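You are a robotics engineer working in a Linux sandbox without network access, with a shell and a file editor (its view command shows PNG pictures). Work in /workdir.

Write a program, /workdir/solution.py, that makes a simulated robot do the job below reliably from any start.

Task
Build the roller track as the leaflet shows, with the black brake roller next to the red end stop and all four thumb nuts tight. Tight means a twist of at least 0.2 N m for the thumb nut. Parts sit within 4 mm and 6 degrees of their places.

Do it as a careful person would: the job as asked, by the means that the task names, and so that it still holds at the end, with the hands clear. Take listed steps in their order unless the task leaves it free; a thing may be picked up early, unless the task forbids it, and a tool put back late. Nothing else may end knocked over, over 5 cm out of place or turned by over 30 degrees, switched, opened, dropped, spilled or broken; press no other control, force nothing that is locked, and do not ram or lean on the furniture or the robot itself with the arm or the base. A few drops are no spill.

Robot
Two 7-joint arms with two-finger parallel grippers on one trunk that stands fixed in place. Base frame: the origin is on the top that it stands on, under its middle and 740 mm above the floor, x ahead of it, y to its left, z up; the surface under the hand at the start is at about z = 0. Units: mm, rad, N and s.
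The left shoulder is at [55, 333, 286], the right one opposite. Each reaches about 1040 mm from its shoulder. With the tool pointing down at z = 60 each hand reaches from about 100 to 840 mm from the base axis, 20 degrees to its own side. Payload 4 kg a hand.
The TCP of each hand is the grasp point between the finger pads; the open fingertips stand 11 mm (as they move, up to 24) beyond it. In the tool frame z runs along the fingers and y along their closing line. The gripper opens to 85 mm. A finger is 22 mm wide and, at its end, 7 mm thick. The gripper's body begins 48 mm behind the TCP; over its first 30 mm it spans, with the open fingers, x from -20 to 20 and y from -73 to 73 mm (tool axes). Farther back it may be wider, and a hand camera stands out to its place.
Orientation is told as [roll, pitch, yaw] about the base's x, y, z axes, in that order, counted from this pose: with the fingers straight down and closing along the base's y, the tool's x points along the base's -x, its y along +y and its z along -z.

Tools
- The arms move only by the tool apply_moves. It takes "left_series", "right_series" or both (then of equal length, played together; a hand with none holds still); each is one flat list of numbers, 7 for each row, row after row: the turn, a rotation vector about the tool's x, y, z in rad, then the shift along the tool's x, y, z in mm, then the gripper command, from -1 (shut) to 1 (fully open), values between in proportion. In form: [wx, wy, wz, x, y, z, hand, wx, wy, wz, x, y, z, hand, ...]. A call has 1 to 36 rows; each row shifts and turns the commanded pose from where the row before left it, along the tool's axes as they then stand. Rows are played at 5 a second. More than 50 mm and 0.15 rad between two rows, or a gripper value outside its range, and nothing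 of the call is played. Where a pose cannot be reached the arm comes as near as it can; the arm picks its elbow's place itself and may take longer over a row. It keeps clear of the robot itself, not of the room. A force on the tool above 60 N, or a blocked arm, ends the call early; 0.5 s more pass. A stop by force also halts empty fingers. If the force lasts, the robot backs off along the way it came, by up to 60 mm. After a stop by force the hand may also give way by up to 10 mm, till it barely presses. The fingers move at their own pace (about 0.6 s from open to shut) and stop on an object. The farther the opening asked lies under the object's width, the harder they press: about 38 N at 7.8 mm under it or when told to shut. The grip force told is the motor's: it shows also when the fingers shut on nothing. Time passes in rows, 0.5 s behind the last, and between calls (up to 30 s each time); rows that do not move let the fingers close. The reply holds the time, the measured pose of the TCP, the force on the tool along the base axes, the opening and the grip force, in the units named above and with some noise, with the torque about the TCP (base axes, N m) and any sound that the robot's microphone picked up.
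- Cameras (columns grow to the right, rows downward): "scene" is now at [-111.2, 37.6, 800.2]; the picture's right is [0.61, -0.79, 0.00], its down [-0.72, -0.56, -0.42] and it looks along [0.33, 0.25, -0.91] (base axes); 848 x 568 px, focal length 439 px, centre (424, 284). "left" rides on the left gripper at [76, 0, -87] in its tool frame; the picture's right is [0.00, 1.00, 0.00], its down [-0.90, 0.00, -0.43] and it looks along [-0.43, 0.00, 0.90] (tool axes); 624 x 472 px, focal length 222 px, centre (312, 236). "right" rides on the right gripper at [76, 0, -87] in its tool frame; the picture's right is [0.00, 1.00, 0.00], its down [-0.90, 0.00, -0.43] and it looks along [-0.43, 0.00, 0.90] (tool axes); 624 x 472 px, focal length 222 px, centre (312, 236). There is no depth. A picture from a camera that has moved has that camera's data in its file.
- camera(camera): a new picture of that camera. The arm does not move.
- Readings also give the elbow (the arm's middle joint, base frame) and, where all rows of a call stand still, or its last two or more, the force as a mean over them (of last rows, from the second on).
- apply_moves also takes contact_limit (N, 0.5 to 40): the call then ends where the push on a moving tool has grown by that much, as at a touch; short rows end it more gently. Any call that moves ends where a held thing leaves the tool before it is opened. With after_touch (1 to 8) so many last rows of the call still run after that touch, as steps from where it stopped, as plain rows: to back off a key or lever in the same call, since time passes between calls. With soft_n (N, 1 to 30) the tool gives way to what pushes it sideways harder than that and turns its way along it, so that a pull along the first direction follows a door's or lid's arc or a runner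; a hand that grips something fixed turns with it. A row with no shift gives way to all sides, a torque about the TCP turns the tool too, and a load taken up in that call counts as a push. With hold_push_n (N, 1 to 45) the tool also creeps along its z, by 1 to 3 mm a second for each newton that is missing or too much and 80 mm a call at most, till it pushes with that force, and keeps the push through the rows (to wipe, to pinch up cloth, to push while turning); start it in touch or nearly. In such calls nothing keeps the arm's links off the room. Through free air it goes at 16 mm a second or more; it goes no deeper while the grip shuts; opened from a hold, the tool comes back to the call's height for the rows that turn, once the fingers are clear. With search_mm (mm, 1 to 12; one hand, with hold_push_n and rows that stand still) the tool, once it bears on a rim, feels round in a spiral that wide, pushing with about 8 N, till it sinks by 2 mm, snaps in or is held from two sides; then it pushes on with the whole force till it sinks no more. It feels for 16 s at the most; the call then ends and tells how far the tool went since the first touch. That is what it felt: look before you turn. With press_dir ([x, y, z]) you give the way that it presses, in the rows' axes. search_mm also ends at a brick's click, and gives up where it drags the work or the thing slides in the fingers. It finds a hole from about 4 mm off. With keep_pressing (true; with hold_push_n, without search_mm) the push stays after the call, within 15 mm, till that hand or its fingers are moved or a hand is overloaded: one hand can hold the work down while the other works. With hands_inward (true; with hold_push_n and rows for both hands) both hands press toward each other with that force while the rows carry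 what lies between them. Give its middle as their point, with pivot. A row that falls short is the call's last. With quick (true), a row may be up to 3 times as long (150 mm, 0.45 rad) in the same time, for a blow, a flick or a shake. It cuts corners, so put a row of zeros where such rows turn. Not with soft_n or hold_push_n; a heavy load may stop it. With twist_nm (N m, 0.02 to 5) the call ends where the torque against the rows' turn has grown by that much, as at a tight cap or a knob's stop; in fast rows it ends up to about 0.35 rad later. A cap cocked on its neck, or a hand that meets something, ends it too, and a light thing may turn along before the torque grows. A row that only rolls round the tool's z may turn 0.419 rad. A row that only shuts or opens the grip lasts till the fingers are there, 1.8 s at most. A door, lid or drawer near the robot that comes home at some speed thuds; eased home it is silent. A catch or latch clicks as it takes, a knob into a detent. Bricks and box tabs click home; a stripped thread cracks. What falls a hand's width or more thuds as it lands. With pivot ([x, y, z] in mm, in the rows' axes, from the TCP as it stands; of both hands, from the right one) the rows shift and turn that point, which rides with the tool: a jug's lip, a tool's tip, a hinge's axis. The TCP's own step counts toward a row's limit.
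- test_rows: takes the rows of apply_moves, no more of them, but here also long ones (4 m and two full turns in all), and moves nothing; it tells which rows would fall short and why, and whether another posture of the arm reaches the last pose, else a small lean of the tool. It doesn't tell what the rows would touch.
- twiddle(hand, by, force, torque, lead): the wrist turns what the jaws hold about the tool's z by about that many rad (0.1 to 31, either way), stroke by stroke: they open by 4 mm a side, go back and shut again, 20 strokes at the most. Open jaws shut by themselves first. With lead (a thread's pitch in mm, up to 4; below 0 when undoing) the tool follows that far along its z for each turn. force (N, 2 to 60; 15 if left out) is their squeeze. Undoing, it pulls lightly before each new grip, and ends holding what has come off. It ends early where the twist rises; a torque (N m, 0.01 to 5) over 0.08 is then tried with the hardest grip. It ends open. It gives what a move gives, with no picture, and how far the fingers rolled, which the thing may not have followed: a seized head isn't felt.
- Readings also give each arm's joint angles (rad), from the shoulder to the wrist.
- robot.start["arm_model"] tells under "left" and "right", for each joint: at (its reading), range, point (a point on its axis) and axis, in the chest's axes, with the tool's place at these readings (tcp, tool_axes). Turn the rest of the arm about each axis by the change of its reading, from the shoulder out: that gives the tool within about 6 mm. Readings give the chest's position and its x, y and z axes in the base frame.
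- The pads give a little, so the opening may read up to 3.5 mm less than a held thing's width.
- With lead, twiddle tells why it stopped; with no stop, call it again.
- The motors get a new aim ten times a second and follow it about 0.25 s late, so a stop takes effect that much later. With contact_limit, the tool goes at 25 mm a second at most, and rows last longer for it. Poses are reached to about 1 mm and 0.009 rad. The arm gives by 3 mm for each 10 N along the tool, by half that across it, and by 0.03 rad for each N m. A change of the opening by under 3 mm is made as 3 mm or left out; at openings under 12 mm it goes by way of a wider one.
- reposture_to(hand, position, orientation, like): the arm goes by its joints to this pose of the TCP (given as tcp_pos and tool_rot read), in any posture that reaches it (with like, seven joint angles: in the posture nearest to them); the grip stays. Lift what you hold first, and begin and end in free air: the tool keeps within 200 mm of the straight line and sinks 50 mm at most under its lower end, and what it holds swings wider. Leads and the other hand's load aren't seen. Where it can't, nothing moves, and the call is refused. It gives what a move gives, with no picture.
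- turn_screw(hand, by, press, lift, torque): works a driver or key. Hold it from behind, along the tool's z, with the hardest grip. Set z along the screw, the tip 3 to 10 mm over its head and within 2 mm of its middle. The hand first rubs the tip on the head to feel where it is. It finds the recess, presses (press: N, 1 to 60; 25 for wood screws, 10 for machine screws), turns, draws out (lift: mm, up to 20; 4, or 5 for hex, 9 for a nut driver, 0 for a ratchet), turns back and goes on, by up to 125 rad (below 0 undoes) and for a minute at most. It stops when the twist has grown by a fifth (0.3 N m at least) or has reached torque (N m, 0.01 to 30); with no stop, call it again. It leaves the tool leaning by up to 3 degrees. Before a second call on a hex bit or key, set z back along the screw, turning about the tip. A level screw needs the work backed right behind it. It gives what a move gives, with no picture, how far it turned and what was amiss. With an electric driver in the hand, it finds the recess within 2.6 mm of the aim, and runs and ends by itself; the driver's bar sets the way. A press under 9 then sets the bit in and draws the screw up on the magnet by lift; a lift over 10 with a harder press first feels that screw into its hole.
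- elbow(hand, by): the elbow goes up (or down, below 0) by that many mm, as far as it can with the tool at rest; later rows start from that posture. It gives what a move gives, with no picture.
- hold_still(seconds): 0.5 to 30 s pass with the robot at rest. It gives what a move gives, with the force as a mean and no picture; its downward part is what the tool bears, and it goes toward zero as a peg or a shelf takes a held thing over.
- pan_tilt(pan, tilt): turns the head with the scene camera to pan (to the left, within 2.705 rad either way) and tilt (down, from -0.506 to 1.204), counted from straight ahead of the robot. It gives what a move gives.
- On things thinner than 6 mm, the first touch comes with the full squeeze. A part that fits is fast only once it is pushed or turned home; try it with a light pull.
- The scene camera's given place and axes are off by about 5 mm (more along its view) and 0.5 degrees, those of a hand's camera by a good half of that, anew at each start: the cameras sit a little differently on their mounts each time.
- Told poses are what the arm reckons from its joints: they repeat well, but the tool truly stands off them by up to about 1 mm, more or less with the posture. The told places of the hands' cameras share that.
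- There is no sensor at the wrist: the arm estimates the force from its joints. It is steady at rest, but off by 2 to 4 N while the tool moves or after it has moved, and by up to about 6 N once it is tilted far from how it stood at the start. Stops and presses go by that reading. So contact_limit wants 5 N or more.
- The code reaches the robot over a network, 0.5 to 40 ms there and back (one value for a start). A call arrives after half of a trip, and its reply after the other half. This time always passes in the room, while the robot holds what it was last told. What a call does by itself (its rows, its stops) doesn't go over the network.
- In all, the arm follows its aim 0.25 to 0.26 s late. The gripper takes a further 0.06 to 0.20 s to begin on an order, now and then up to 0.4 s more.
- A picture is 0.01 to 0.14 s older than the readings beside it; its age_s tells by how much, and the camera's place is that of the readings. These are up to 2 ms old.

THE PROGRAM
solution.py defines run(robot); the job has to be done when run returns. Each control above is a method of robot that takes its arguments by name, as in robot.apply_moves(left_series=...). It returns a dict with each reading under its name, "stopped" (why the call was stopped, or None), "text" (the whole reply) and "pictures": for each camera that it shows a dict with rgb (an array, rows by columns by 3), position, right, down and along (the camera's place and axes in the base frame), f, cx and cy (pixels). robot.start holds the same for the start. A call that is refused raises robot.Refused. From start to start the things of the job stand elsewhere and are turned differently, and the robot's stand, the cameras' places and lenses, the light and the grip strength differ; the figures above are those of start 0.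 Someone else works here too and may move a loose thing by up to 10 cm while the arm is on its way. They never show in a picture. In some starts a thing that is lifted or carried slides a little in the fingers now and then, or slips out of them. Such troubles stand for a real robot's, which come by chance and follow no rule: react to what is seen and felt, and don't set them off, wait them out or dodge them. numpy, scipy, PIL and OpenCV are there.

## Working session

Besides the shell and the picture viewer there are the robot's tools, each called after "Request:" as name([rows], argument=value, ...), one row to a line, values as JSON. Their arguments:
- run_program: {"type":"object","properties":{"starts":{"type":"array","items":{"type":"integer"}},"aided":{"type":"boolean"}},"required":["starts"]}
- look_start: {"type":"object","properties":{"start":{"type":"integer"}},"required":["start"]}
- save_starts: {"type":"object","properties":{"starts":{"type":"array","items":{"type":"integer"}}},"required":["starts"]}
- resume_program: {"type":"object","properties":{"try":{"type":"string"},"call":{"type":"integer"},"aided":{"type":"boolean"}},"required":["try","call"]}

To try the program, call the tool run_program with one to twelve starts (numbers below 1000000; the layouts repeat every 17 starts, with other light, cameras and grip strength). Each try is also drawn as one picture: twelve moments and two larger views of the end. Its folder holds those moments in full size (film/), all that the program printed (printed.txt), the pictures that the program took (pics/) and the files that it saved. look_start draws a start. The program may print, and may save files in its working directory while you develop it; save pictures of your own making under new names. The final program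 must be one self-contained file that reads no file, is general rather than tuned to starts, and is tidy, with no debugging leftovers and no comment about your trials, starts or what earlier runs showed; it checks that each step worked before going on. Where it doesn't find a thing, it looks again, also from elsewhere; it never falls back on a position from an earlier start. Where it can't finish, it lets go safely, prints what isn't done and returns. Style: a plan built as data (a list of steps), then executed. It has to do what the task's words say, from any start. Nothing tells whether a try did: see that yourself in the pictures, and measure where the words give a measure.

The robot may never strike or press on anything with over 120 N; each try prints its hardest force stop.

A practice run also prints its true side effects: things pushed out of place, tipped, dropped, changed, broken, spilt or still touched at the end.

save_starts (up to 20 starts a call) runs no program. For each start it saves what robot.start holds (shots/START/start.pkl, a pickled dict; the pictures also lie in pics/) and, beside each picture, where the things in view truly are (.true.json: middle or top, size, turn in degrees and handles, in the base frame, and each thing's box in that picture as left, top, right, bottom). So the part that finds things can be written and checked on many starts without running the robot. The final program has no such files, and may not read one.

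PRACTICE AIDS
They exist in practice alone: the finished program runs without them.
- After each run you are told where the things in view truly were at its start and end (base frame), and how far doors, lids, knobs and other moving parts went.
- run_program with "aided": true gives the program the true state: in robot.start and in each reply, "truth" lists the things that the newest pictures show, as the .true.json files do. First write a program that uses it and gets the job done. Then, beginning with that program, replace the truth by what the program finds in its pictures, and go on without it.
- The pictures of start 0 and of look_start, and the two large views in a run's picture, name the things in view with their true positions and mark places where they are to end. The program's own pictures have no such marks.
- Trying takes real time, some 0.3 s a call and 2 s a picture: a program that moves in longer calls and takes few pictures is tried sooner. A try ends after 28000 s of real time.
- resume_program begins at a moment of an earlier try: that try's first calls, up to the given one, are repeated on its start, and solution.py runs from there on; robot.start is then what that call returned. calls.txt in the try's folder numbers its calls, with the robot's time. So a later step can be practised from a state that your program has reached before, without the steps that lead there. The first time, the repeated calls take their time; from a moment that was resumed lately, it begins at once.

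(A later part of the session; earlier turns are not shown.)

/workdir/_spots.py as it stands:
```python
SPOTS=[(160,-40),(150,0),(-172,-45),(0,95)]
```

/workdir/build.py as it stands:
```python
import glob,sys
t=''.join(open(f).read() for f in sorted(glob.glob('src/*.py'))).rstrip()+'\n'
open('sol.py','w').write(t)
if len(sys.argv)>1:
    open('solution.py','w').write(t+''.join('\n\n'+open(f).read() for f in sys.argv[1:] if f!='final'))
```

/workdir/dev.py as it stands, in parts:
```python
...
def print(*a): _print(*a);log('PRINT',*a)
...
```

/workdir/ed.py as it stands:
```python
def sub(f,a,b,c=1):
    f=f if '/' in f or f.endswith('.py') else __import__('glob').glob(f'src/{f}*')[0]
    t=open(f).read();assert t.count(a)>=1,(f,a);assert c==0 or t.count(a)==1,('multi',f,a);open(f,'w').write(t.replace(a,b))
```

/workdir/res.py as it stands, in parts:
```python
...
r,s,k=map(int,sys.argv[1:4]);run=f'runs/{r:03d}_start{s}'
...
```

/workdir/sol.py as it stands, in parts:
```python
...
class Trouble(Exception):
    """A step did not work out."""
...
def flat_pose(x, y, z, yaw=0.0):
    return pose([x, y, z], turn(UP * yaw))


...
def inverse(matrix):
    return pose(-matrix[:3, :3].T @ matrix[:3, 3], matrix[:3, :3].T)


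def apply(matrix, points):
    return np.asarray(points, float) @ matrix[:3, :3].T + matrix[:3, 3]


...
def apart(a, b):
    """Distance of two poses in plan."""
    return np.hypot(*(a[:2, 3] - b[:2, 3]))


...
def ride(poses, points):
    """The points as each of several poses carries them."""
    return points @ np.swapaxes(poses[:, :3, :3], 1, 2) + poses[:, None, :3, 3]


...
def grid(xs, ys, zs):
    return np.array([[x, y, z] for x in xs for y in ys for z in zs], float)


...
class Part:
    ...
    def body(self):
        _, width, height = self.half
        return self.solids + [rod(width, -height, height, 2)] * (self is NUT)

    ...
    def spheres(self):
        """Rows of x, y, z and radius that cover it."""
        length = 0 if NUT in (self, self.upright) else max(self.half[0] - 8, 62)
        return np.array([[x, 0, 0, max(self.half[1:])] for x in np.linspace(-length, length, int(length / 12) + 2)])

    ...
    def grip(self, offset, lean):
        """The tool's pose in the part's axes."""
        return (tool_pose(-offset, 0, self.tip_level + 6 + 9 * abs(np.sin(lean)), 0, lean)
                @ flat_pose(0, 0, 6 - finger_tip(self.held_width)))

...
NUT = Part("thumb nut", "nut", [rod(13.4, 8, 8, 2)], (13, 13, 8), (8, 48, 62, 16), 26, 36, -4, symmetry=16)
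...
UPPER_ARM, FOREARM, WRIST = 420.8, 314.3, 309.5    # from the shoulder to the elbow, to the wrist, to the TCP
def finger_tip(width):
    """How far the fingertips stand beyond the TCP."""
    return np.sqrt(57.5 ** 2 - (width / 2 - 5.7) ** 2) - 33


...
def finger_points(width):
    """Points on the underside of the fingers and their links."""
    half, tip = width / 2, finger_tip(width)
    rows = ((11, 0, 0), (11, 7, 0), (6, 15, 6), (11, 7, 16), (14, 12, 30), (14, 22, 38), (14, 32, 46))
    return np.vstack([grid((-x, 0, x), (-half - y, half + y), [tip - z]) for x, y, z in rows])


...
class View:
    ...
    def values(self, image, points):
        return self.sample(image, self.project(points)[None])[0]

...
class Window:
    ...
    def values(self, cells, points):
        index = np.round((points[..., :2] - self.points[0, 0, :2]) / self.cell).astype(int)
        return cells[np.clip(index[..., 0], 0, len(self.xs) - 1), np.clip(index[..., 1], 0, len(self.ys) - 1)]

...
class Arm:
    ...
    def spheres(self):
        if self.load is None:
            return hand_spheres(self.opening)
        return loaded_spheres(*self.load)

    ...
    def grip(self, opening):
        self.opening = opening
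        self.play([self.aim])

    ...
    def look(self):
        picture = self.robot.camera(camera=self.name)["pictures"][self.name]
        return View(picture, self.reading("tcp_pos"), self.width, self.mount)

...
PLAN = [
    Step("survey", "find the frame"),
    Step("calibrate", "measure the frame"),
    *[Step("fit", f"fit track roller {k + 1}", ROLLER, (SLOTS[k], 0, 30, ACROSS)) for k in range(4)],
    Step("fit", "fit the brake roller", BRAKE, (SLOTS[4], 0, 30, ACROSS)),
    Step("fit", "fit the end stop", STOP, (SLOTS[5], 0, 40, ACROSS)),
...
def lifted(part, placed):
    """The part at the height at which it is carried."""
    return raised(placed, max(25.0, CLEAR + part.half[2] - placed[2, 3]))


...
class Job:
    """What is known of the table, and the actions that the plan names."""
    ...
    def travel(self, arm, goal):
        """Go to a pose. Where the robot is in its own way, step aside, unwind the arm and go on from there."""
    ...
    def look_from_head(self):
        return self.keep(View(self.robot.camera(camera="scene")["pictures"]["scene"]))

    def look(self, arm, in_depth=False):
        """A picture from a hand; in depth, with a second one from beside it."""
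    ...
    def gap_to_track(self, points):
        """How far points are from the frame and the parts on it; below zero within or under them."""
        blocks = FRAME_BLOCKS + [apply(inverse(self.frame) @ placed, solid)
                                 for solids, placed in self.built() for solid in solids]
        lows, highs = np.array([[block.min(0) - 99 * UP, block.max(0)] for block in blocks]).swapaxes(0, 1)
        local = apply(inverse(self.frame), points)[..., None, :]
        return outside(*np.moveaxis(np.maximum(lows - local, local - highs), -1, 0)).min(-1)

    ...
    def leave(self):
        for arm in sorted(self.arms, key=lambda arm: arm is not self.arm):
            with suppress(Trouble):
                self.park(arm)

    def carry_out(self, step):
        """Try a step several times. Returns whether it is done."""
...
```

```bash
cd /workdir; cat lg.sh; cat dev.py; W=230 ./lg.sh 46 45 '.' 0 0 400 | cut -c1-230 | tail -150
```

```text
#!/bin/bash
# lg.sh run start pattern before after
f=runs/$(printf %03d $1)_start$2/log.txt
grep -v "pic \|^   find.*  \.$" $f | sed "s/{'contact_limit': 12}/CL/; s/the force on the tool changed by as much as was asked.*/TOUCH/; s/; the commanded pose is now the measured one//; s/'press_dir': \[[^]]*\]//; s/  */ /g; s/apply //" | grep -m${6:-1} -B$4 -A$5 -- "$3" | cut -c1-${W:-190}
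import pickle as _pk, traceback as _tb, time as _tm
np.set_printoptions(precision=1,suppress=True,linewidth=200)
def p6(T): return np.r_[T[:3,3],1000*turn_vector(T[:3,:3])].round(1)
def p4(T): return None if T is None else np.r_[T[:3,3],np.degrees(heading(T)),np.degrees(np.arcsin(T[2,0]))].round(1)
_LOG=[None]
def log(*a):
    if _LOG[0] is None: _LOG[0]=open('log.txt','w')
    _print(*a,file=_LOG[0],flush=True)
import builtins as _bi
_print=_bi.print
def print(*a): _print(*a);log('PRINT',*a)
class Rec:
    def __init__(s,robot):
        s._r=robot;s.start=robot.start;s.Refused=robot.Refused;s.n=0;s.last=dict(robot.start);s.truth=robot.start.get('truth');s.job=None;s.t=0
    def __getattr__(s,name):
        def f(**k):
            try: r=getattr(s._r,name)(**k)
            except s.Refused as e:
                log('   REFUSED',name,e);raise
            s.n+=1;s.t=r.get('time_s',s.t)
            if r.get('truth'): s.truth=r['truth']
            if name=='camera':
                d=dict(r['pictures'][k['camera']]);d['st']={a:b for a,b in s.last.items() if a not in('pictures','truth')};d['truth']=r.get('truth');d['cam']=k['camera']
                for a in s.job.arms:
                    if a.name==k['camera']: d['mount']=a.mount;d['load']=a.load and (a.load[0].name,a.load[1])
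                d['frame']=s.job.frame
                d.pop('rgb');_pk.dump(d,open(f'c{s.n:04d}.pkl','wb'));log(f'   [{s.n} pic {k["camera"]}]')
            elif name!='test_rows':
                s.last={a:b for a,b in r.items() if a not in('pictures','truth')}
                extra=[l for l in r['text'].split('\n') if not l.startswith(('time_s','left_','right_','chest','head','left joints','right joints'))]
                h='left' if 'left_series' in k else 'right' if 'right_series' in k else k.get('hand','left')
                o={a:b for a,b in k.items() if not a.endswith('series')}
                log(f'   [{s.n} {name[:5]} {h[0]} {len(k.get(h+"_series",[]))//7} t={s.t}]',o or '',np.array(r[h+'_tcp_pos']),'w',r[h+'_width'],r[h+'_finger_force'],'F',np.array(r[h+'_contact_force']),'Tz',r[h+'_torque'][2],'q',np.array(r[h+'_joint angles'])[[0,1,2,6]],' | '.join(extra))
            elif 'fall short' in r['text']: log('   test',r['text'][:300].replace('\n',' | '))
            return r
        return f
def _wrap(cls,name,show):
    f=getattr(cls,name)
    def g(s,*a,**k):
        r=f(s,*a,**k)
        try: m=show(s,r,*a,**k)
        except Exception as e: m='show failed '+repr(e)
        if m: log('  ',name,m)
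        return r
    setattr(cls,name,g)
def _kind(p): return f' FALLEN{np.degrees(p.tipped):.0f}' if p.upright else ''
def _near(J,part,T):
    c=[x for x in (J.robot.truth or []) if x['name']==part.name]
    if not c or T is None: return ''
    x=min(c,key=lambda x:np.linalg.norm(np.array(x['centre'])-T[:3,3]))
    dy=(np.degrees(heading(T))-x['yaw']-(90 if part in(ROLLER,BRAKE,STOP) else 0)+90)%180-90
    return f" err {T[:3,3]-x['centre']}"+('' if part is NUT else f' {dy:.1f}')
_wrap(Job,'find',lambda s,r,part,v:f'{part.name} '+'; '.join(f'{x.quality:.2f}{_kind(x.part)} {p4(x.pose)}{_near(s,part,x.pose)}' for x in r)+' .')
_wrap(Job,'choose',lambda s,m,pl,g:('none' if pl else '') if m is None else f'{_kind(m.part)} {m.arm.name} {m.cost:.2f} {p4(m.lying)} lean {-np.arcsin(m.grip[0,2]):.1f} off {m.grip[0,3]:.0f} relay {m.relay} sweep {m.sweep}')
_ml=Job.measure_load
def _m(s,arm,v,*a):
    part,hold=arm.load;_ml(arm,v,*a);r=arm.load[1];log('   measure_load',p6(r@TOOL4),'change',p6(inverse(hold)@r)[[0,2,4]],_near(s,part,v.tool@r));return r
Job.measure_load=_m
_wrap(Job,'seat_in',lambda s,r,v,st,h:f'{p6(inverse(s.frame@flat_pose(*st.seat))@r)}')
_wrap(Job,'seated',lambda s,r,st,v:f'{st.text} '+('NONE'+_near(s,st.part,s.frame@flat_pose(*st.seat)) if r is None else f'{p6(inverse(s.frame@flat_pose(*st.seat))@r)}'+_near(s,st.part,r)))
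_wrap(Job,'calibrate',lambda s,r,st:f'{p4(s.frame)} '+' '.join(str(p6(inverse(MOUNT)@a.mount)) for a in s.arms)+' leaflet '+str(p4(s.room.leaflet)))
_wrap(Job,'survey',lambda s,r,st:f'{p4(s.frame)} wall {p4(s.room.wall)} leaflet '+str(p4(s.room.leaflet)))
TOOL4=pose([0,0,0],TOOL_DOWN)
_wrap(Wrench,'turn',lambda s,r,a:f'stroke {r:.1f} lean {s.lean}')
_wrap(Wrench,'meets_resistance',lambda s,r:f'{r}')
_co=Job.carry_out
def _c(s,step):
    s.robot.job=s;i=PLAN.index(step)
    log(f'== {i} {step.text} call {s.robot.n} t={s.robot.t} cpu={_tm.process_time():.0f}')
    _pk.dump(dict(frame=s.frame,room=s.room.__dict__,fitted={PLAN.index(k):v for k,v in s.fitted.items()},arm=s.arm and s.arm.name,
        arms=[dict(mount=a.mount,parked=a.parked,opening=a.opening,aim=a.aim) for a in s.arms],call=s.robot.n),open(f's{i:02d}.pkl','wb'))
    return _co(s,step)
Job.carry_out=_c
_run=run
def run(robot):
    r=Rec(robot)
    try: _run(r)
    except Exception:
        log(_tb.format_exc());_print(_tb.format_exc()[-600:])
    log('END',r.n,r.t,'MB',__import__('resource').getrusage(0).ru_maxrss//1024)
 [33 l 4 t=246.5] [ 288.2 -326.7 120.2] w 36.0 0.1 F [0.2 1.1 1.7] Tz 0.11 q [ 0.8 1.1 -0.8 0.5] 
 [35 l 4 t=247.8] [ 187.5 -285.1 105.6] w 36.0 0.0 F [1.2 0. 1.4] Tz -0.03 q [ 0.8 0.9 -0.7 0.3] 
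 find thumb nut 0.87 [ 71.4 -207.8 7.8 0.1 0. ] err [ 0.4 0.2 -0.2]; 0.82 [ 185.3 -289.5 8. 0. -0. ] err [0.3 0.5 0. ] .
 choose left -0.87 [ 185.3 -289.5 8. 67.5 -0. ] lean 0.4 off 7 relay False sweep False
 [37 l 2 t=249.4] [ 187.1 -284.8 49.6] w 36.0 0.1 F [ 0.7 -0.4 3.4] Tz 0.17 q [ 0.9 1. -0.7 0.3] 
 [38 l 3 t=250.5] [ 188.7 -282.3 54.8] w 36.0 0.0 F [ 1.5 -0.3 1. ] Tz 0.0 q [ 0.9 1. -0.7 0.3] 
 [39 l 5 t=252.2] CL [ 188.3 -282.7 30.1] w 36.0 0.0 F [-0.6 -0.3 1.4] Tz 0.19 q [ 0.9 1. -0.7 0.3] 
 [40 l 1 t=253.3] [ 188.8 -282.7 30.2] w 26.4 23.9 F [-0.5 -0.2 2.7] Tz 0.09 q [ 0.9 1. -0.6 0.3] 
 measure_load [ -1.7 0.1 23.4 0. -400. -0. ] change [-0. 0. 0.] err [-0. 0.3 0. ]
 [42 l 25 t=259.0] [263.1 233.7 111. ] w 26.4 24.2 F [-1.7 -1.7 1.3] Tz 0.01 q [-0.7 1. -1.4 1.6] 
 measure_load [ -1.7 0. 23.3 0. -398.9 -0. ] change [0. 0. 1.1] err [ 0.2 -0.1 -0.1]
 seat_in [0. 0. 0. 0. 0. 0.]
 [44 l 1 t=259.8] [242.8 224.3 94.2] w 26.4 24.1 F [0.5 0. 0.3] Tz 0.19 q [-0.6 1. -1.4 1.5] 
 [45 l 3 t=260.9] [244.4 226.4 99. ] w 26.4 23.7 F [ 0.3 -1.2 1.7] Tz 0.07 q [-0.7 1. -1.4 1.5] 
 [46 l 4 t=262.2] CL [244.2 225.3 84.3] w 26.4 23.5 F [-0.4 -1.4 9.9] Tz 0.16 q [-0.6 1. -1.4 1.5] 
 [47 l 1 t=263.7] [244.1 225.3 84.2] w 36.3 0.0 F [0. 0.6 2.5] Tz 0.17 q [-0.6 1. -1.4 1.5] 
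 [48 l 2 t=264.6] [243.9 226.4 117.1] w 36.3 0.0 F [-0.1 -1.5 -0.8] Tz -0.19 q [-0.7 0.9 -1.4 1.6] 
 seated fit thumb nut 1 [ 0.6 -0.2 -0.2 0. 0.1 -0. ] err [ 0.2 0.4 -0.3]
PRINT -> True 36 calls; left on frame [(array([178., -44., 9.]), 10)]
 find thumb nut 0.87 [ 71.4 -207.8 7.8 0.1 0. ] err [ 0.4 0.2 -0.2] .
 choose left -0.90 [ 71.4 -207.8 7.8 -134.9 -0. ] lean -0.4 off -7 relay False sweep False
 [52 l 28 t=271.8] [ 75.7 -204.6 105.9] w 36.3 0.1 F [ 0.6 -0.1 1.6] Tz 0.07 q [ 1.1 0.7 -0.3 -1.9] 
 [54 l 4 t=273.1] [ 153.3 -281.7 121.3] w 36.3 0.0 F [-0.6 0.1 0.5] Tz 0.12 q [ 1.1 0.8 -0.3 -1.9] 
 [56 l 4 t=274.4] [ 75.2 -203.9 106.3] w 36.3 0.1 F [ 0.4 -1.7 0.4] Tz -0.03 q [ 1.1 0.7 -0.3 -1.9] 
 find thumb nut 0.90 [ 157.8 -234.6 8.3 0.1 0. ] err [ 0.8 -0.6 0.3]; 0.88 [ 71. -207.9 7.8 -0.4 0. ] err [-0. 0.1 -0.2] .
 choose left -1.42 [ 71. -207.9 7.8 -135.4 -0. ] lean -0.4 off -7 relay False sweep False
 [58 l 2 t=276.1] [ 74.9 -204.7 50.1] w 36.3 0.0 F [ 2. -0.9 1.9] Tz 0.01 q [ 1.1 0.8 -0.3 -1.9] 
 [59 l 3 t=277.2] [ 76.6 -202.7 54.4] w 36.3 0.1 F [ 0.5 -0.4 1.6] Tz 0.02 q [ 1.1 0.8 -0.3 -1.9] 
 [60 l 5 t=278.7] CL [ 75.8 -203. 29.3] w 36.3 0.0 F [ 0.6 -0.8 3.4] Tz 0.27 q [ 1.1 0.8 -0.3 -1.8] 
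 [61 l 1 t=279.8] [ 75.8 -203.2 30.2] w 26.0 24.5 F [-0.2 -2.3 1.4] Tz 0.17 q [ 1.1 0.8 -0.3 -1.8] 
 measure_load [ 1.5 -0. 23.6 0. 400.4 -0. ] change [1. 0.1 0.4] err [-0.6 -0.7 -0.1]
 [63 l 15 t=283.4] [310.3 -79.9 111.9] w 26.0 23.7 F [-0.3 -1.1 0.4] Tz -0.08 q [ 0.6 0.8 -0.5 -0.9] 
 [64 l 1 t=284.6] [310.3 -80. 111.8] w 45.3 0.0 F [-0.3 -1.2 0.6] Tz -0.08 q [ 0.6 0.8 -0.5 -0.9] 
 [65 l 1 t=285.5] [310.3 -80. 111.8] w 52.4 0.1 F [-0.2 -1.2 0.7] Tz -0.09 q [ 0.6 0.8 -0.5 -0.9] 
 [66 l 2 t=286.4] [310.6 -80. 147.5] w 52.4 0.1 F [ 0.1 -1.3 -1. ] Tz -0.1 q [ 0.6 0.8 -0.5 -1. ] 
PRINT DROP (150, 0) [(array([178., -44., 9.]), 10), (array([150., -1., 16.]), 0)]
== 12 fit thumb nut 2 call 67 t=286.4 cpu=7
 find thumb nut 0.75 [304. -79. 15.9 0. 0. ] err [-0. -0. -0.1]; 0.56 [ 260.7 -108.3 8. 0. 0. ] err [-0.3 -1.3 -1. ] .
 choose left -5.97 [304. -79. 15.9 90. 0. ] lean -0.0 off 0 relay False sweep False
 [69 l 13 t=290.3] [302.5 -80.1 105.1] w 36.3 0.1 F [ 0.3 -1.2 1.9] Tz 0.03 q [ 0.6 0.8 -0.7 0. ] 
 [71 l 4 t=291.6] [192.2 -80.4 120.7] w 36.3 0.1 F [ 1.3 -1.4 1.4] Tz -0.05 q [ 0.8 0.7 -0.8 -0.2] 
 [73 l 4 t=293.7] [301.8 -80.7 105.8] w 36.3 0.1 F [-0.3 -1.3 -0.5] Tz 0.03 q [ 0.6 0.8 -0.7 0. ] 
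 find thumb nut 0.73 [303.5 -79. 16.6 0.3 -1.2] err [-0.5 0. 0.6]; 0.52 [ 261.7 -108.4 8.2 -0.1 0. ] err [ 0.7 -1.4 -0.8] .
 choose left -6.28 [303.5 -79. 16.6 90.3 0. ] lean -0.0 off 0 relay False sweep False
 [75 l 2 t=297.0] [302.1 -80.4 57.2] w 36.3 0.0 F [ 0. -1.6 1.3] Tz 0.15 q [ 0.6 0.8 -0.7 -0. ] 
 [76 l 3 t=298.9] [304.8 -78.9 60.6] w 36.3 0.0 F [-1. -1.8 0.3] Tz -0.02 q [ 0.6 0.8 -0.7 -0. ] 
 [77 l 5 t=300.4] CL [304.7 -78.6 36. ] w 36.3 0.1 F [-0.5 -1.6 1.4] Tz 0.13 q [ 0.6 0.9 -0.7 -0. ] 
 [78 l 1 t=301.3] [304.7 -78.6 35.8] w 25.1 23.7 F [-0.4 -1.7 1.5] Tz 0.13 q [ 0.6 0.9 -0.7 -0. ] 
 measure_load [ 0.1 0.1 19.3 0.1 0.1 -0. ] change [0.4 0. 0.1] err [0.2 0.4 0.6]
 [80 l 3 t=302.5] CL [305.1 -78.7 48. ] w 25.1 24.4 F [-0.1 -0.2 -0.5] Tz -0.17 q [ 0.6 0.9 -0.7 -0. ] 
 [81 l 16 t=306.3] [387.2 237.6 108. ] w 25.1 23.5 F [ 0.2 -1.6 -0.9] Tz -0.15 q [-0.5 0.7 -1.1 1.3] 
 measure_load [-0. 0.2 19.5 0.2 7.5 -0. ] change [ 0.1 -0.2 7.4] err [-0. 0.7 -0.5]
 seat_in [0. 0. 0. 0. 0. 0.]
 [83 l 1 t=307.1] [371.8 222.5 91.8] w 25.1 24.1 F [ 1. -1.1 1.4] Tz 0.04 q [-0.4 0.7 -1. 1.2] 
 [84 l 3 t=308.2] [373.1 221.6 95.9] w 25.1 23.8 F [-0.2 -1. 0.6] Tz 0.03 q [-0.4 0.7 -1. 1.2] 
 [85 l 3 t=309.3] [373.7 222.9 96.6] w 25.1 24.1 F [ 0.3 -1.9 0.3] Tz -0.01 q [-0.4 0.7 -1. 1.2] 
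 [86 l 4 t=310.6] CL [373.3 222.2 81.5] w 25.1 24.1 F [-3.1 -0.2 8.9] Tz 0.17 q [-0.3 0.7 -1. 1.1] 
 [87 l 1 t=312.0] [373.3 222.2 81.4] w 36.3 0.0 F [-1. -0.5 1.3] Tz 0.17 q [-0.3 0.7 -1. 1.1] 
 [88 l 2 t=312.9] [373.3 223.2 114.3] w 36.3 0.0 F [ 0.2 -1.6 -1.5] Tz -0.12 q [-0.4 0.6 -1.1 1.2] 
 seated fit thumb nut 2 [ 0.2 -0.1 -0.9 -0. -0.1 -0. ] err [ 0.3 0.7 -0.9]
PRINT -> True 23 calls; left on frame [(array([178., -44., 9.]), 10)]
 find thumb nut 0.52 [ 261.7 -108.4 8.2 -0.1 0. ] err [ 0.7 -1.4 -0.8] .
 choose left -4.73 [ 261.7 -108.4 8.2 112.4 -0. ] lean -0.2 off -4 relay False sweep False
 [92 l 11 t=316.5] [ 261.2 -113.1 105.6] w 36.3 0.1 F [ 0.6 -1.8 0.7] Tz -0.19 q [ 0.8 0.9 -0.6 -0.3] 
 [94 l 4 t=317.8] [363.7 -70.7 120.5] w 36.3 0.0 F [-2.1 -2.4 -0.6] Tz -0.19 q [ 0.6 0.9 -0.6 -0.1] 
 [96 l 4 t=319.2] [ 261.7 -112.6 105.3] w 36.3 0.1 F [1.6 0. 0.7] Tz -0.16 q [ 0.8 0.9 -0.6 -0.3] 
 find thumb nut 0.85 [ 157.3 -234.2 8. -0. 0. ] err [ 0.3 -0.2 -0. ]; 0.58 [ 262.1 -108. 10.4 -0.2 -1.2] err [ 1.1 -1. 1.4] .
 choose left -5.31 [ 262.1 -108. 10.4 112.3 0.4] lean -0.4 off -7 relay False sweep False
 [98 l 2 t=321.0] [ 263.3 -115.7 53.1] w 36.3 0.0 F [-1.6 -0.7 0.2] Tz -0.27 q [ 0.9 1.1 -0.6 -0.3] 
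 [99 l 3 t=322.1] [ 266.2 -114.9 56.4] w 36.3 0.0 F [-1.8 -1.8 -1.7] Tz -0.26 q [ 0.9 1.1 -0.6 -0.3] 
 [100 l 5 t=323.6] CL [ 266.1 -114.4 31.9] w 36.3 0.1 F [-0.5 -1.3 1.6] Tz 0.04 q [ 0.9 1.1 -0.6 -0.3] 
 [101 l 1 t=324.5] [ 266.1 -114.5 32.1] w 25.1 23.6 F [-1.1 -1.7 2.2] Tz -0.02 q [ 0.9 1.1 -0.6 -0.3] 
 measure_load [ 1.9 0.1 21.9 0.2 226. -0. ] change [ -0.6 0.8 -174. ] err [ 1. -1.3 1.2]
 [103 l 21 t=329.6] [262.2 235.8 111.4] w 24.8 23.7 F [-1.9 -2.9 -1. ] Tz -0.32 q [ 0.2 0.5 -0.6 -0. ] 
 [104 l 1 t=330.7] [262.2 235.7 111.4] w 45.3 0.0 F [-1.9 -2.8 -0.8] Tz -0.32 q [ 0.2 0.5 -0.6 -0. ] 
 [105 l 1 t=331.6] [262.2 235.7 111.4] w 52.4 0.0 F [-1.9 -2.9 -0.8] Tz -0.32 q [ 0.2 0.5 -0.6 -0. ] 
 [106 l 2 t=332.6] [261.4 235.7 146.3] w 52.4 0.0 F [ 0.2 -2.5 -0.2] Tz -0.39 q [ 0.2 0.4 -0.7 0.1] 
PRINT DROP (-172, -45) []
== 14 fit thumb nut 3 call 107 t=332.6 cpu=13
 find thumb nut 0.54 FALLEN90 [466.5 267.5 13.2 49.2 0. ] err [-5.5 -5.5 5.2] .
 choose none
 find thumb nut 0.85 [ 157.3 -234.2 8. -0. 0. ] err [ 0.3 -0.2 -0. ] .
 choose left -1.28 [ 157.3 -234.2 8. -135. -0. ] lean -0.2 off -4 relay False sweep False
 [109 l 16 t=337.5] [ 158.6 -233.5 105.7] w 36.3 0.0 F [ 1.1 -0.8 0. ] Tz -0.04 q [ 1.2 0.8 -0.1 -2. ] 
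 [111 l 4 t=338.8] [ 237.8 -309.9 121.1] w 36.3 0.0 F [-0.7 -1.7 -0.2] Tz 0.05 q [ 1.2 0.9 -0.1 -2. ] 
 [113 l 4 t=340.1] [ 159.2 -232. 105.8] w 36.3 0.1 F [ 2. -1.1 0.5] Tz 0.02 q [ 1.2 0.7 -0.1 -2. ] 
 find thumb nut 0.87 [ 157.7 -234.5 7.9 -0.5 0. ] err [ 0.7 -0.5 -0.1] .
 choose left -1.59 [ 157.7 -234.5 7.9 -135.5 -0. ] lean -0.2 off -4 relay False sweep False
 [115 l 2 t=341.5] [ 160.2 -234. 50.7] w 36.3 0.1 F [ 0.3 -0.2 1.7] Tz 0.0 q [ 1.2 0.8 -0.1 -2. ] 
 [116 l 3 t=342.6] [ 160.3 -230.6 52.6] w 36.3 0.0 F [ 0.7 -2. 1. ] Tz -0.05 q [ 1.2 0.8 -0.1 -2. ] 
 [117 l 5 t=344.1] CL [ 159.7 -231.6 29.2] w 36.3 0.0 F [-0.1 -0.6 1.8] Tz 0.17 q [ 1.2 0.9 -0.1 -2. ] 
 [118 l 1 t=345.1] [ 159.7 -231.7 29.1] w 26.0 24.0 F [-0.1 -0.7 1.9] Tz 0.17 q [ 1.2 0.9 -0.1 -2. ] 
 measure_load [ 0.1 0.1 21.6 0. 200.4 -0. ] change [0.8 0. 0.4] err [-0.2 -0.8 -0.1]
 [120 l 10 t=347.6] [219.4 -87.8 111.4] w 26.0 23.3 F [ 0.3 -2.5 -0.1] Tz -0.12 q [ 0.9 0.6 -0.3 -1.5] 
 measure_load [ 0. 0.1 21.7 0.1 207.1 -0. ] change [ 0.1 -0. 6.7] err [-0.5 -0.6 -0.8]
 seat_in [0. 0. 0. 0. 0. 0.]
 [122 l 1 t=348.4] [239.9 -79.6 94.4] w 26.0 23.7 F [-0.9 -1.6 -0.1] Tz -0.01 q [ 0.8 0.6 -0.3 -1.4] 
 [123 l 3 t=349.5] [240.9 -79.9 98.2] w 26.0 23.6 F [-0.4 -1.7 -0.9] Tz -0.11 q [ 0.8 0.6 -0.3 -1.4] 
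 [124 l 4 t=350.8] CL [240.7 -80.5 83.2] w 25.7 23.8 F [-2.1 -1. 7.8] Tz 0.03 q [ 0.8 0.7 -0.3 -1.4] 
 [125 l 1 t=352.2] [240.7 -80.5 83.1] w 36.0 0.2 F [-0.3 -1.5 2.1] Tz 0.05 q [ 0.8 0.7 -0.3 -1.4] 
 [126 l 2 t=353.1] [241.7 -79.7 115.8] w 36.0 0.1 F [-0.1 -1.4 0.1] Tz -0.19 q [ 0.8 0.6 -0.3 -1.4] 
 seated fit thumb nut 3 [1. 0.1 0.2 0. 0.2 0. ] err [ 0.1 -0.1 0.2]
PRINT -> True 21 calls; left on frame []
 find thumb nut 0.54 FALLEN90 [466.5 267.5 13.2 49.2 0. ] err [-5.5 -5.5 5.2] .
 choose none
 [130 l 8 t=357.3] [ 305.4 -239.6 210.7] w 85.2 0.0 F [0.3 0.1 1.2] Tz 0.1 q [ 1. 0.7 -0.1 -2.1] 
 [132 l 19 t=362.1] [373.3 451. 208.1] w 85.2 0.1 F [-1.1 -1.3 0.2] Tz -0.06 q [-0.1 0.2 0.4 -1.3] 
 [134 l 31 t=369.1] [304.3 71.1 209.9] w 85.2 0.0 F [ 1.4 -1. 0.3] Tz -0.02 q [ 0.3 0.3 -0.6 1.2] 
 find thumb nut 0.56 FALLEN90 [468.8 267.1 13.3 91.3 -0. ] err [-3.2 -5.9 5.3] .
 choose none
 [136 l 9 t=372.8] [ 110. -151.1 211.4] w 85.2 0.2 F [ 0.6 -0.6 0.4] Tz 0.06 q [ 1. 0.4 -0.6 0.3] 
 [138 l 22 t=378.0] [249.5 376. 208.7] w 85.2 0.1 F [ 0.4 -1.4 0.8] Tz -0.04 q [-0.1 0.1 0.3 -0.2] 
 find thumb nut 0.64 FALLEN180 [472.4 271.4 5.1 -0.7 0. ] err [ 0.4 -1.6 -2.9] .
 choose FALLEN180 left 3.04 [ 472.4 271.4 5.1 -158.2 -0. ] lean 0.7 off 12 relay True sweep False
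 [141 l 10 t=381.7] [460.5 266.1 102.6] w 40.3 0.1 F [ 1.2 -1.8 -0.1] Tz 0.02 q [ 1.3 0.8 1.1 -1.3] 
 [143 l 4 t=383.1] [500.5 164. 118.2] w 40.3 0.0 F [ 0.1 -0.5 1.2] Tz -0.1 q [ 1.4 0.7 0.9 -1.4] 
 [145 l 4 t=384.4] [460.2 266.2 102.8] w 40.3 0.1 F [ 1.6 -3.1 0.8] Tz 0.31 q [ 1.3 0.8 1.1 -1.3] 
 find thumb nut 0.64 FALLEN180 [471.6 273.1 5. -3.4 0. ] err [-0.4 0.1 -3. ] .
 choose FALLEN180 left 1.89 [ 471.6 273.1 5. -138.4 -0. ] lean 0.7 off 12 relay True sweep False
 [147 l 4 t=386.4] [461.8 264.3 102.8] w 40.3 0.0 F [-0.4 -1.8 -0.5] Tz 0.0 q [ 1.3 0.8 1. -1.5] 
 [149 l 3 t=387.5] [415.6 316.9 117.5] w 40.3 0.1 F [ 1. -3.2 -0.4] Tz 0.15 q [ 1.4 0.7 1.1 -1.5] 
 [151 l 3 t=388.6] [461.9 264.7 102.5] w 40.3 0.1 F [-0.1 -1.2 1.7] Tz -0.15 q [ 1.3 0.8 1. -1.5] 
 find thumb nut 0.52 FALLEN180 [471.7 272.7 5.1 -5.2 0. ] err [-0.3 -0.3 -2.9] .
 choose FALLEN180 left 2.17 [ 471.7 272.7 5.1 -140.2 -0. ] lean 0.7 off 12 relay True sweep False
 [153 l 3 t=390.4] [461.3 264.4 41.1] w 40.3 0.1 F [-0.7 -1.1 1.1] Tz -0.04 q [ 1.3 1. 0.9 -1.5] 
 [154 l 3 t=391.5] [462.7 264.7 48. ] w 40.3 0.1 F [-0.4 -1.9 0.2] Tz -0.02 q [ 1.3 0.9 0.9 -1.5] 
 [155 l 5 t=392.9] CL [462.6 264.4 39.7] w 40.3 0.0 F [-0.4 -1.9 1.3] Tz -0.07 q [ 1.3 1. 0.9 -1.5] stopped in row 5 (left hand): TOUCH
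 [156 l 2 t=394.2] [462.6 265.1 40.3] w 40.3 0.0 F [ 0.5 -1.8 1.7] Tz -0.08 q [ 1.3 1. 0.9 -1.5] 
 [157 l 3 t=395.3] CL [462.7 264.3 39.3] w 40.3 0.1 F [ 0. -2. 0.4] Tz -0.15 q [ 1.3 1. 0.9 -1.5] stopped in row 3 (left hand): TOUCH
 [158 l 2 t=396.6] [462.5 264.7 40. ] w 40.3 0.0 F [-0.5 -3.2 2.6] Tz -0.09 q [ 1.3 1. 0.9 -1.5] 
 [159 l 3 t=397.7] CL [463. 264.6 39.6] w 40.9 0.1 F [ 0.3 -3.1 2.3] Tz 0.1 q [ 1.3 1. 0.9 -1.5] stopped in row 3 (left hand): TOUCH
 [160 l 2 t=399.2] [462.7 264.9 39.9] w 40.3 0.0 F [ 1.2 -3.9 4.5] Tz 0.29 q [ 1.3 1. 0.9 -1.5] 
Traceback (most recent call last):
 File "solution.py", line 1953, in run
 try: _run(r)
 ~~~~^^^
 File "solution.py", line 1976, in _run
 if 'experiment' in globals(): return experiment(job)
 ~~~~~~~~~~^^^^^
 File "solution.py", line 1985, in experiment
 move=job.approach(NUT,goal);job.pick(move);arm=move.arm
 ~~~~~~~~^^^^^^
 File "solution.py", line 1565, in pick
 arm.reach_down(grip[2, 3])
 ~~~~~~~~~~~~~~^^^^^^^^^^^^
 File "solution.py", line 875, in reach_down
 raise Trouble("the fingers came down on something")
<run_path>.Trouble: the fingers came down on something
--
END 160 399.2 MB 575
```

```bash
cd /workdir; python3 - <<'E'
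from ed import sub
sub('15','''def finger_points(width):
    """Points on the underside of the fingers and their links."""
    half, tip = width / 2, finger_tip(width)
    rows = ((11, 0, 0), (11, 7, 0), (6, 15, 6), (11, 7, 16), (14, 12, 30), (14, 22, 38), (14, 32, 46))
    return np.vstack([grid((-x, 0, x), (-half - y, half + y), [tip - z]) for x, y, z in rows])


def hand_spheres(width):
    """Rows of x, y, z and radius that cover the gripper, its camera and the wrist."""
    half, tip = width / 2, finger_tip(width)
    rows = [[0, 0, -z, 47] for z in range(100, 320, 40)] + [[80, 0, -97, 28], [48, 0, -112, 30]]
    for side in (-1, 1):
        rows += [[0, side * (half + 4), tip - 9, 12], [0, side * (half + 4), tip - 28, 12],
                 [0, side * (half + 15), tip - 51, 19], [0, side * 46, -76, 23], [45, side * 18, -165, 34]]
    return np.array(rows, float)
''','''def finger_points(width):
    """Points on the underside of the fingers and their links."""
    half, tip = width / 2, finger_tip(width)
    rows = ((11, 0, 0), (11, 7, 0), (6, 15, 6), (11, 7, 16), (14, 12, 30), (14, 22, 38), (14, 32, 46))
    return np.vstack([grid((-x, 0, x), (-half - y, half + y), [tip - z]) for x, y, z in rows])


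def hand_spheres(width):
    """Spheres that cover the whole hand."""
    half, tip = width / 2, finger_tip(width)
    rows = ((4, 9, 12), (4, 28, 12), (15, 51, 19))
    return np.vstack([BODY, [[0, side * (half + y), tip - z, radius] for y, z, radius in rows for side in (-1, 1)]])
''')
sub('15','''UPPER_ARM, FOREARM, WRIST = 420.8, 314.3, 309.5    # from the shoulder to the elbow, to the wrist, to the TCP
''','''UPPER_ARM, FOREARM, WRIST = 420.8, 314.3, 309.5    # from the shoulder to the elbow, to the wrist, to the TCP
# Rows of x, y, z and radius that cover the gripper's body, its camera and the wrist.
BODY = np.array([[0, 0, -z, 47] for z in range(100, 320, 40)] + [[80, 0, -97, 28], [48, 0, -112, 30]]
                + [[0, -46, -76, 23], [0, 46, -76, 23], [45, -18, -165, 34], [45, 18, -165, 34]], float)
''')
sub('45','''        spheres = hand_spheres(40)
        centres = apply(tool, spheres[:, :3])
        low = centres[(centres[:, 2] - spheres[:, 3] < 85) & (spheres[:, 2] < -70)]
''','''        centres = apply(tool, BODY[:, :3])
        low = centres[centres[:, 2] - BODY[:, 3] < 85]
''')
sub('50','''    body = spheres[spheres[:, 2] < -70]
    gap[(ride(tools, body[:, :3])[..., 2] - body[:, 3]).min(1) < 12] = 0    # it would come too near the table
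''','''    gap[(ride(tools, BODY[:, :3])[..., 2] - BODY[:, 3]).min(1) < 12] = 0    # it would come too near the table
''')
sub('60','''        """Cost of fingers that would come down on something beside the part."""''','''        """Cost of a hand that would come down on something beside the part."""''')
sub('60','''        gap = self.gap_to_track(ride(tools, finger_points(part.opening))).min(1)
''','''        gap = np.minimum(self.gap_to_track(ride(tools, finger_points(part.opening))).min(1),
                         (self.gap_to_track(ride(tools, BODY[:, :3])) - BODY[:, 3]).min(1))
''')
E
python3 build.py; cat mock.py | head -70; time python3 mock.py
```

```text
from dv import *
import sys
LAY=L('lay.pkl')
class Mock:
    class Refused(Exception): pass
    def __init__(s,n):
        s.start=L(f'shots/{n}/start.pkl');s.r=dict(s.start);s.rows=0;s.job=None;s.gap=99;s.top=0;s.ex=defaultdict(lambda:np.zeros(3,int))
        s.T={h:pose(s.r[h+'_tcp_pos'],Rotation.from_euler('xyz',s.r[h+'_tool_rot']).as_matrix()@TOOL_DOWN) for h in HANDS}
    def test_rows(s,**k): return {'text':'ok'}
    def apply_moves(s,**k):
        for a in s.job.arms:
            h=a.name
            if h+'_series' in k:
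                q=list(s.r[h+'_joint angles']);sp=a.polar_now()[3]
                for r in np.reshape(k[h+'_series'],(-1,7)):
                    assert np.linalg.norm(r[3:6])<=50 and (np.linalg.norm(r[:3])<=.15 or (np.linalg.norm(r[[0,1,3,4,5]])<1e-3 and abs(r[2])<=.419)),r
                    s.T[h]=s.T[h]@nudge(np.r_[r[3:6],r[:3]]);s.rows+=1;s.high=max(getattr(s,'high',0),s.T[h][2,3])
                    sp+=wrap(a.polar(s.T[h][None])[0,3]-sp);assert 0<sp<6.29,sp
                    s.gap=min(s.gap,s.job.room.clearance(s.T[h][None],a.spheres)[0])
                    if a.load:
                        s.top=max(s.top,s.T[h][2,3]*(a.load[0] is NUT));p=np.abs(apply(inverse(s.job.frame),s.T[h][:3,3]))
                        if s.T[h][2,3]>100 and 'hov' not in s.__dict__: s.ex[a.load[0].name[-3:]]+=[1,outside(p[0]-BAR_END,p[1]-79)<30,outside(p[0]-BAR_END,p[1]-79)<0]
                q[6]=a.side*(np.pi-sp);s.r[h+'_joint angles']=q
                s.r[h+'_tcp_pos']=s.T[h][:3,3];s.r[h+'_tool_rot']=Rotation.from_matrix(s.T[h][:3,:3]@TOOL_DOWN).as_euler('xyz')
        return {**{k:v for k,v in s.r.items() if k.startswith(HANDS)},'stopped':None,'text':''}
for n in map(int,sys.argv[1:]) if len(sys.argv)>1 else range(17):
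    t0=time.time();r=Mock(n);J=Job(r);r.job=J;J.survey(None);o=[]
    try:
        tops=apply(J.frame,np.vstack(FRAME_TOPS))
        for arm in reversed(J.arms):
            J.use(arm);c=[]
            for spin in sorted((0.9,2.4,3.9,5.4),reverse=bool(arm.polar_now()[3]>np.pi)):
                cost,tool=J.viewpoint(arm,tops,150,(spin-.3,spin,spin+.3));c.append(f'{arm.sees(tool[None],tops)[0]*100:.0f}'+('!' if cost>=7 else ''))
                if cost<7: J.travel(arm,tool)
            o.append('cal'+arm.name[0]+'/'.join(c))
        things={p:[flat_pose(*x['centre'],np.radians(x['yaw'])+(np.pi/2 if p in(ROLLER,BRAKE,STOP) else 0)) for x in LAY[n%17]['things'] if x['name']==p.name] for p in (ROLLER,BRAKE,STOP,RAIL,NUT)}
        for st in PLAN:
            if st.action=='fit':
                p=st.part;goal=J.frame@flat_pose(*st.seat)
                while things[p]:
                    m=J.choose([Piece(p,x,.5) for x in things[p]],goal)
                    if m is None: o.append(p.name[:2]+' NONE');break
                    a=m.arm;a.opening=p.opening;J.travel(a,above(m.lying@m.grip,p.opening));a.line(m.lying@m.grip);a.load=(p,inverse(m.grip))
                    J.travel(a,lifted(p,m.goal)@m.grip);r.hov=1;a.line(m.goal@m.grip);del r.hov;a.load=None;a.line(above(a.aim,p.opening))
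                    things[p]=[x for x in things[p] if apart(x,m.lying)>1]
                    lean=-np.arcsin(m.grip[0,2])
                    o.append(p.name[:2]+a.name[0].upper()+(f'{lean:+.1f}' if abs(lean)>.01 else '')+('relay' if m.relay else '')+(f'({m.cost+1.5:.1f})' if m.cost>.5 else ''))
                    if not m.relay: break
                    things[p]=[m.goal]+things[p]
                else: o.append(p.name[:2]+' missing')
            if st.action=='tighten':
                stud=apply(J.frame,[*st.seat[:2],56.5]);w=max(J.wrenches(stud),key=lambda w:w[0])[1];a,g,lo,hi=w.arm,NUT.grip(0,w.lean),w.low,w.low+w.span;o.append(f'[{a.name[0]}{hi-lo:.1f}'+(f'{-np.arcsin(g[0,2]):+.1f}' if g[2,2]>-.999 else '')+']');J.use(a);J.travel(a,above(flat_pose(*stud,lo)@g,36))
        J.leave()
    except Trouble as e: o.append('TROUBLE '+str(e))
    print(n,' '.join(o) if os.environ.get('V') else [x for x in o if 'NONE' in x or 'TROU' in x or 'relay' in x],' '.join(f'{k}{v}' for k,v in r.ex.items()),f'| rows {r.rows} gap {r.gap:.0f} top {r.top:.0f} high {r.high:.0f} {time.time()-t0:.0f}s',flush=True)
0 [] ler[65 36 32] top[14  6  4] ail[25 10  8] nut[69 12  8] | rows 735 gap 26 top 116 high 337 2s
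1 [] ler[63 33 29] top[10  4  3] ail[36 18 13] nut[55 15 10] | rows 718 gap 26 top 116 high 368 3s
2 [] ler[60 35 28] top[11  4  3] ail[33 24 16] nut[68 17 13] | rows 724 gap 7 top 115 high 367 2s
3 [] ler[56 30 23] top[12  4  3] ail[22 14 12] nut[74 12  8] | rows 751 gap 24 top 116 high 352 2s
4 [] ler[55 32 29] top[12  5  4] ail[33 22 20] nut[61 17 12] | rows 693 gap 28 top 116 high 330 3s
5 [] ler[62 34 30] top[15  6  5] ail[35 22 18] nut[58 19 13] | rows 705 gap 16 top 116 high 330 3s
6 [] ler[66 36 31] top[11  4  4] ail[33 18 14] nut[65 16 12] | rows 724 gap 33 top 116 high 330 2s
7 [] ler[57 30 27] top[11  4  3] ail[32 24 22] nut[59 14  9] | rows 724 gap 28 top 116 high 339 2s
8 [] ler[62 34 29] top[11  4  3] ail[32 22 19] nut[62 18 13] | rows 640 gap 16 top 115 high 367 2s
9 [] ler[57 33 28] top[9 4 3] ail[32 16  9] nut[63 15  9] | rows 778 gap 17 top 116 high 330 2s
10 [] ler[60 32 28] top[10  4  3] ail[32 15  9] nut[55 13  8] | rows 681 gap 23 top 116 high 330 2s
11 [] ler[59 32 23] top[10  4  3] ail[31 19 11] nut[68 12  8] | rows 706 gap 27 top 116 high 330 2s
12 [] ler[61 34 30] top[13  6  4] ail[23 16 14] nut[70 16 12] | rows 730 gap 29 top 116 high 346 2s
13 [] ler[57 31 22] top[12  5  4] ail[35 26 23] nut[69 18 11] | rows 784 gap 27 top 116 high 330 2s
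14 [] ler[59 31 24] top[11  4  3] ail[30 17 10] nut[61 13  9] | rows 634 gap 21 top 115 high 520 2s
15 [] ler[86 46 33] top[13  4  3] ail[33 21 17] nut[63 17 10] | rows 679 gap 18 top 114 high 520 2s
16 [] ler[59 28 21] top[13  4  3] ail[32 21 13] nut[68 13  8] | rows 773 gap 22 top 116 high 355 2s
real	0m38.399s
user	0m36.984s
sys	0m1.601s
```

```bash
cd /workdir; cat > x10.py <<'E'
def experiment(job):
    job.upset=set();F=job.frame;spots=list(SPOTS);real=Job.insert;drop=[False]
    def tr(): return [(apply(inverse(F),x['centre']).round(),x.get('tilt')) for x in job.robot.truth if x['name']=='thumb nut' and not any(apart(flat_pose(*x['centre']),p)<5 for p in job.fitted.values()) and np.abs(apply(inverse(F),x['centre'])[:2]/[260,160]).max()<1]
    def insert(s,step,move):
        if drop[0] and spots:
            drop[0]=False;spot=spots.pop(0);arm=move.arm;at=lifted(NUT,move.goal)@move.grip
            at[:2,3]+=(apply(F,[*spot,0])-move.goal[:3,3])[:2]
            s.travel(arm,at);arm.grip(45);arm.load=None;s.look(arm);print('DROP',spot,tr());raise Trouble('dropped')
        return real(s,step,move)
    Job.insert=insert
    for step in PLAN[10:18:2]:
        drop[0]=True;n0=job.robot.n
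        try: ok=job.carry_out(step)
        except Exception as e: print(_tb.format_exc()[-400:]);return
        job.look_from_head();print('  ->',ok,job.robot.n-n0,'calls; near frame',tr())
        if not ok: break
    job.leave()
E
echo 'SPOTS=[(0,95),(140,68),(165,-50),(-150,75)]' > _spots.py; python3 res.py 41 45 10 x10.py _spots.py
```

```text
resume at call 171
```

Request:
resume_program(try="041_start45", call=171, aided=true)

```text
start 45: the program ran to its end; ended at 743 s after 341 calls; force stops 0; side effects: none; picture: runs/047_start45/film.png
truly, at the start (base frame, mm): track roller middle [382.0, 505.0, 22.0], turned 80.0 degrees; track roller middle [375.0, 463.0, 22.0], turned 80.0 degrees; track roller middle [360.0, 378.0, 22.0], turned 80.0 degrees; track roller middle [353.0, 336.0, 22.0], turned 80.0 degrees; brake roller middle [368.0, 426.0, 22.0], turned 80.0 degrees; end stop middle [393.0, -277.0, 26.0], turned -87.0 degrees; guide rail middle [345.0, -145.0, 16.0], turned -5.0 degrees; guide rail middle [379.0, -211.0, 16.0], turned 2.0 degrees; thumb nut middle [63.0, -101.0, 8.0], turned -158.0 degrees; thumb nut middle [71.0, -208.0, 8.0], turned -167.0 degrees; thumb nut middle [157.0, -234.0, 8.0], turned 103.0 degrees; thumb nut middle [185.0, -290.0, 8.0], turned -103.0 degrees; roller rest middle [368.0, 423.0, 6.0], turned -100.0 degrees; leaflet middle [592.0, 201.0, 133.0], turned -88.0 degrees; yellow route label middle [266.0, 756.0, 75.0], turned -90.0 degrees
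truly, at the end (base frame, mm): track roller middle [304.0, 95.0, 30.0], turned 90.0 degrees; track roller middle [306.0, 45.0, 30.0], turned 90.0 degrees; track roller middle [306.0, 145.0, 30.0], turned 90.0 degrees; track roller middle [306.0, 195.0, 30.0], turned 90.0 degrees; brake roller middle [305.0, -5.0, 30.0], turned 90.0 degrees; end stop middle [305.0, -45.0, 40.0], turned -90.0 degrees; guide rail middle [237.0, 70.0, 56.0], turned -90.0 degrees; guide rail middle [373.0, 70.0, 56.0], turned 90.0 degrees; thumb nut middle [237.0, 222.0, 62.0], turned 179.0 degrees; thumb nut middle [373.0, 222.0, 62.0], turned -141.0 degrees; thumb nut middle [237.0, -82.0, 62.0], turned 180.0 degrees; thumb nut middle [381.0, 219.0, 78.0], turned -41.0 degrees; yellow route label middle [266.0, 756.0, 75.0], turned -90.0 degrees; purple route label middle [266.0, 817.0, 75.0], turned -90.0 degrees; narrow label roll middle [405.0, -605.0, 37.0], turned 0.0 degrees; print head middle [305.0, -605.0, 19.0], turned -90.0 degrees
DROP (0, 95) [(array([ 2., 95.,  8.]), 0)]
fit thumb nut 1: dropped
  -> True 38 calls; near frame []
DROP (140, 68) [(array([245.,  91.,  15.]), 48)]
fit thumb nut 2: dropped
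  -> True 57 calls; near frame []
DROP (165, -50) [(array([242.,  -2.,  15.]), 105)]
fit thumb nut 3: dropped
  -> True 37 calls; near frame []
DROP (-150, 75) [(array([-148.,   76.,   78.]), 0)]
fit thumb nut 4: dropped
fit thumb nut 4: no thumb nut found within reach
fit thumb nut 4: no thumb nut found within reach
fit thumb nut 4: no thumb nut found within reach
fit thumb nut 4: no thumb nut found within reach
fit thumb nut 4: no thumb nut found within reach
  -> False 207 calls; near frame [(array([-148.,   76.,   78.]), 0)]
```

```bash
cd /workdir; echo 'SPOTS=[(-135,-55),(-158,48),(134,-80),(158,50)]' > _spots.py; python3 res.py 41 45 10 x10.py _spots.py
```

```text
resume at call 171
```

Request:
resume_program(try="041_start45", call=171, aided=true)

```text
start 45: the program ran to its end; ended at 605 s after 232 calls; force stops 0; side effects: none; picture: runs/048_start45/film.png
truly, at the start (base frame, mm): track roller middle [382.0, 505.0, 22.0], turned 80.0 degrees; track roller middle [375.0, 463.0, 22.0], turned 80.0 degrees; track roller middle [360.0, 378.0, 22.0], turned 80.0 degrees; track roller middle [353.0, 336.0, 22.0], turned 80.0 degrees; brake roller middle [368.0, 426.0, 22.0], turned 80.0 degrees; end stop middle [393.0, -277.0, 26.0], turned -87.0 degrees; guide rail middle [345.0, -145.0, 16.0], turned -5.0 degrees; guide rail middle [379.0, -211.0, 16.0], turned 2.0 degrees; thumb nut middle [63.0, -101.0, 8.0], turned -158.0 degrees; thumb nut middle [71.0, -208.0, 8.0], turned -167.0 degrees; thumb nut middle [157.0, -234.0, 8.0], turned 103.0 degrees; thumb nut middle [185.0, -290.0, 8.0], turned -103.0 degrees; roller rest middle [368.0, 423.0, 6.0], turned -100.0 degrees; leaflet middle [592.0, 201.0, 133.0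], turned -88.0 degrees; yellow route label middle [266.0, 756.0, 75.0], turned -90.0 degrees
truly, at the end (base frame, mm): track roller middle [304.0, 95.0, 30.0], turned 90.0 degrees; track roller middle [306.0, 45.0, 30.0], turned 90.0 degrees; track roller middle [306.0, 145.0, 30.0], turned 90.0 degrees; track roller middle [306.0, 195.0, 30.0], turned 90.0 degrees; brake roller middle [305.0, -5.0, 30.0], turned 90.0 degrees; end stop middle [305.0, -45.0, 40.0], turned -90.0 degrees; guide rail middle [237.0, 70.0, 56.0], turned -90.0 degrees; guide rail middle [373.0, 70.0, 56.0], turned 90.0 degrees; thumb nut middle [237.0, 222.0, 62.0], turned -123.0 degrees; thumb nut middle [265.0, 229.0, 21.0], turned 91.0 degrees; thumb nut middle [373.0, 222.0, 62.0], turned 15.0 degrees; thumb nut middle [50.0, -38.0, 8.0], turned -53.0 degrees; purple route label middle [266.0, 817.0, 75.0], turned -90.0 degrees; narrow label roll middle [405.0, -605.0, 37.0], turned 0.0 degrees; print head middle [305.0, -605.0, 19.0], turned -90.0 degrees; platen roller middle [229.0, -603.0, 17.0], turned 0.0 degrees
DROP (-135, -55) [(array([-192.,   88.,   14.]), 69)]
fit thumb nut 1: dropped
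  -> True 35 calls; near frame []
DROP (-158, 48) [(array([-159.,  -43.,   21.]), 77)]
fit thumb nut 2: dropped
  -> True 37 calls; near frame [(array([-158.,  -40.,   21.]), 90)]
DROP (134, -80) [(array([-158.,  -40.,   21.]), 90)]
fit thumb nut 3: dropped
fit thumb nut 3: no thumb nut found within reach
fit thumb nut 3: no thumb nut found within reach
fit thumb nut 3: no thumb nut found within reach
fit thumb nut 3: no thumb nut found within reach
fit thumb nut 3: no thumb nut found within reach
  -> False 158 calls; near frame [(array([-158.,  -40.,   21.]), 90)]
```

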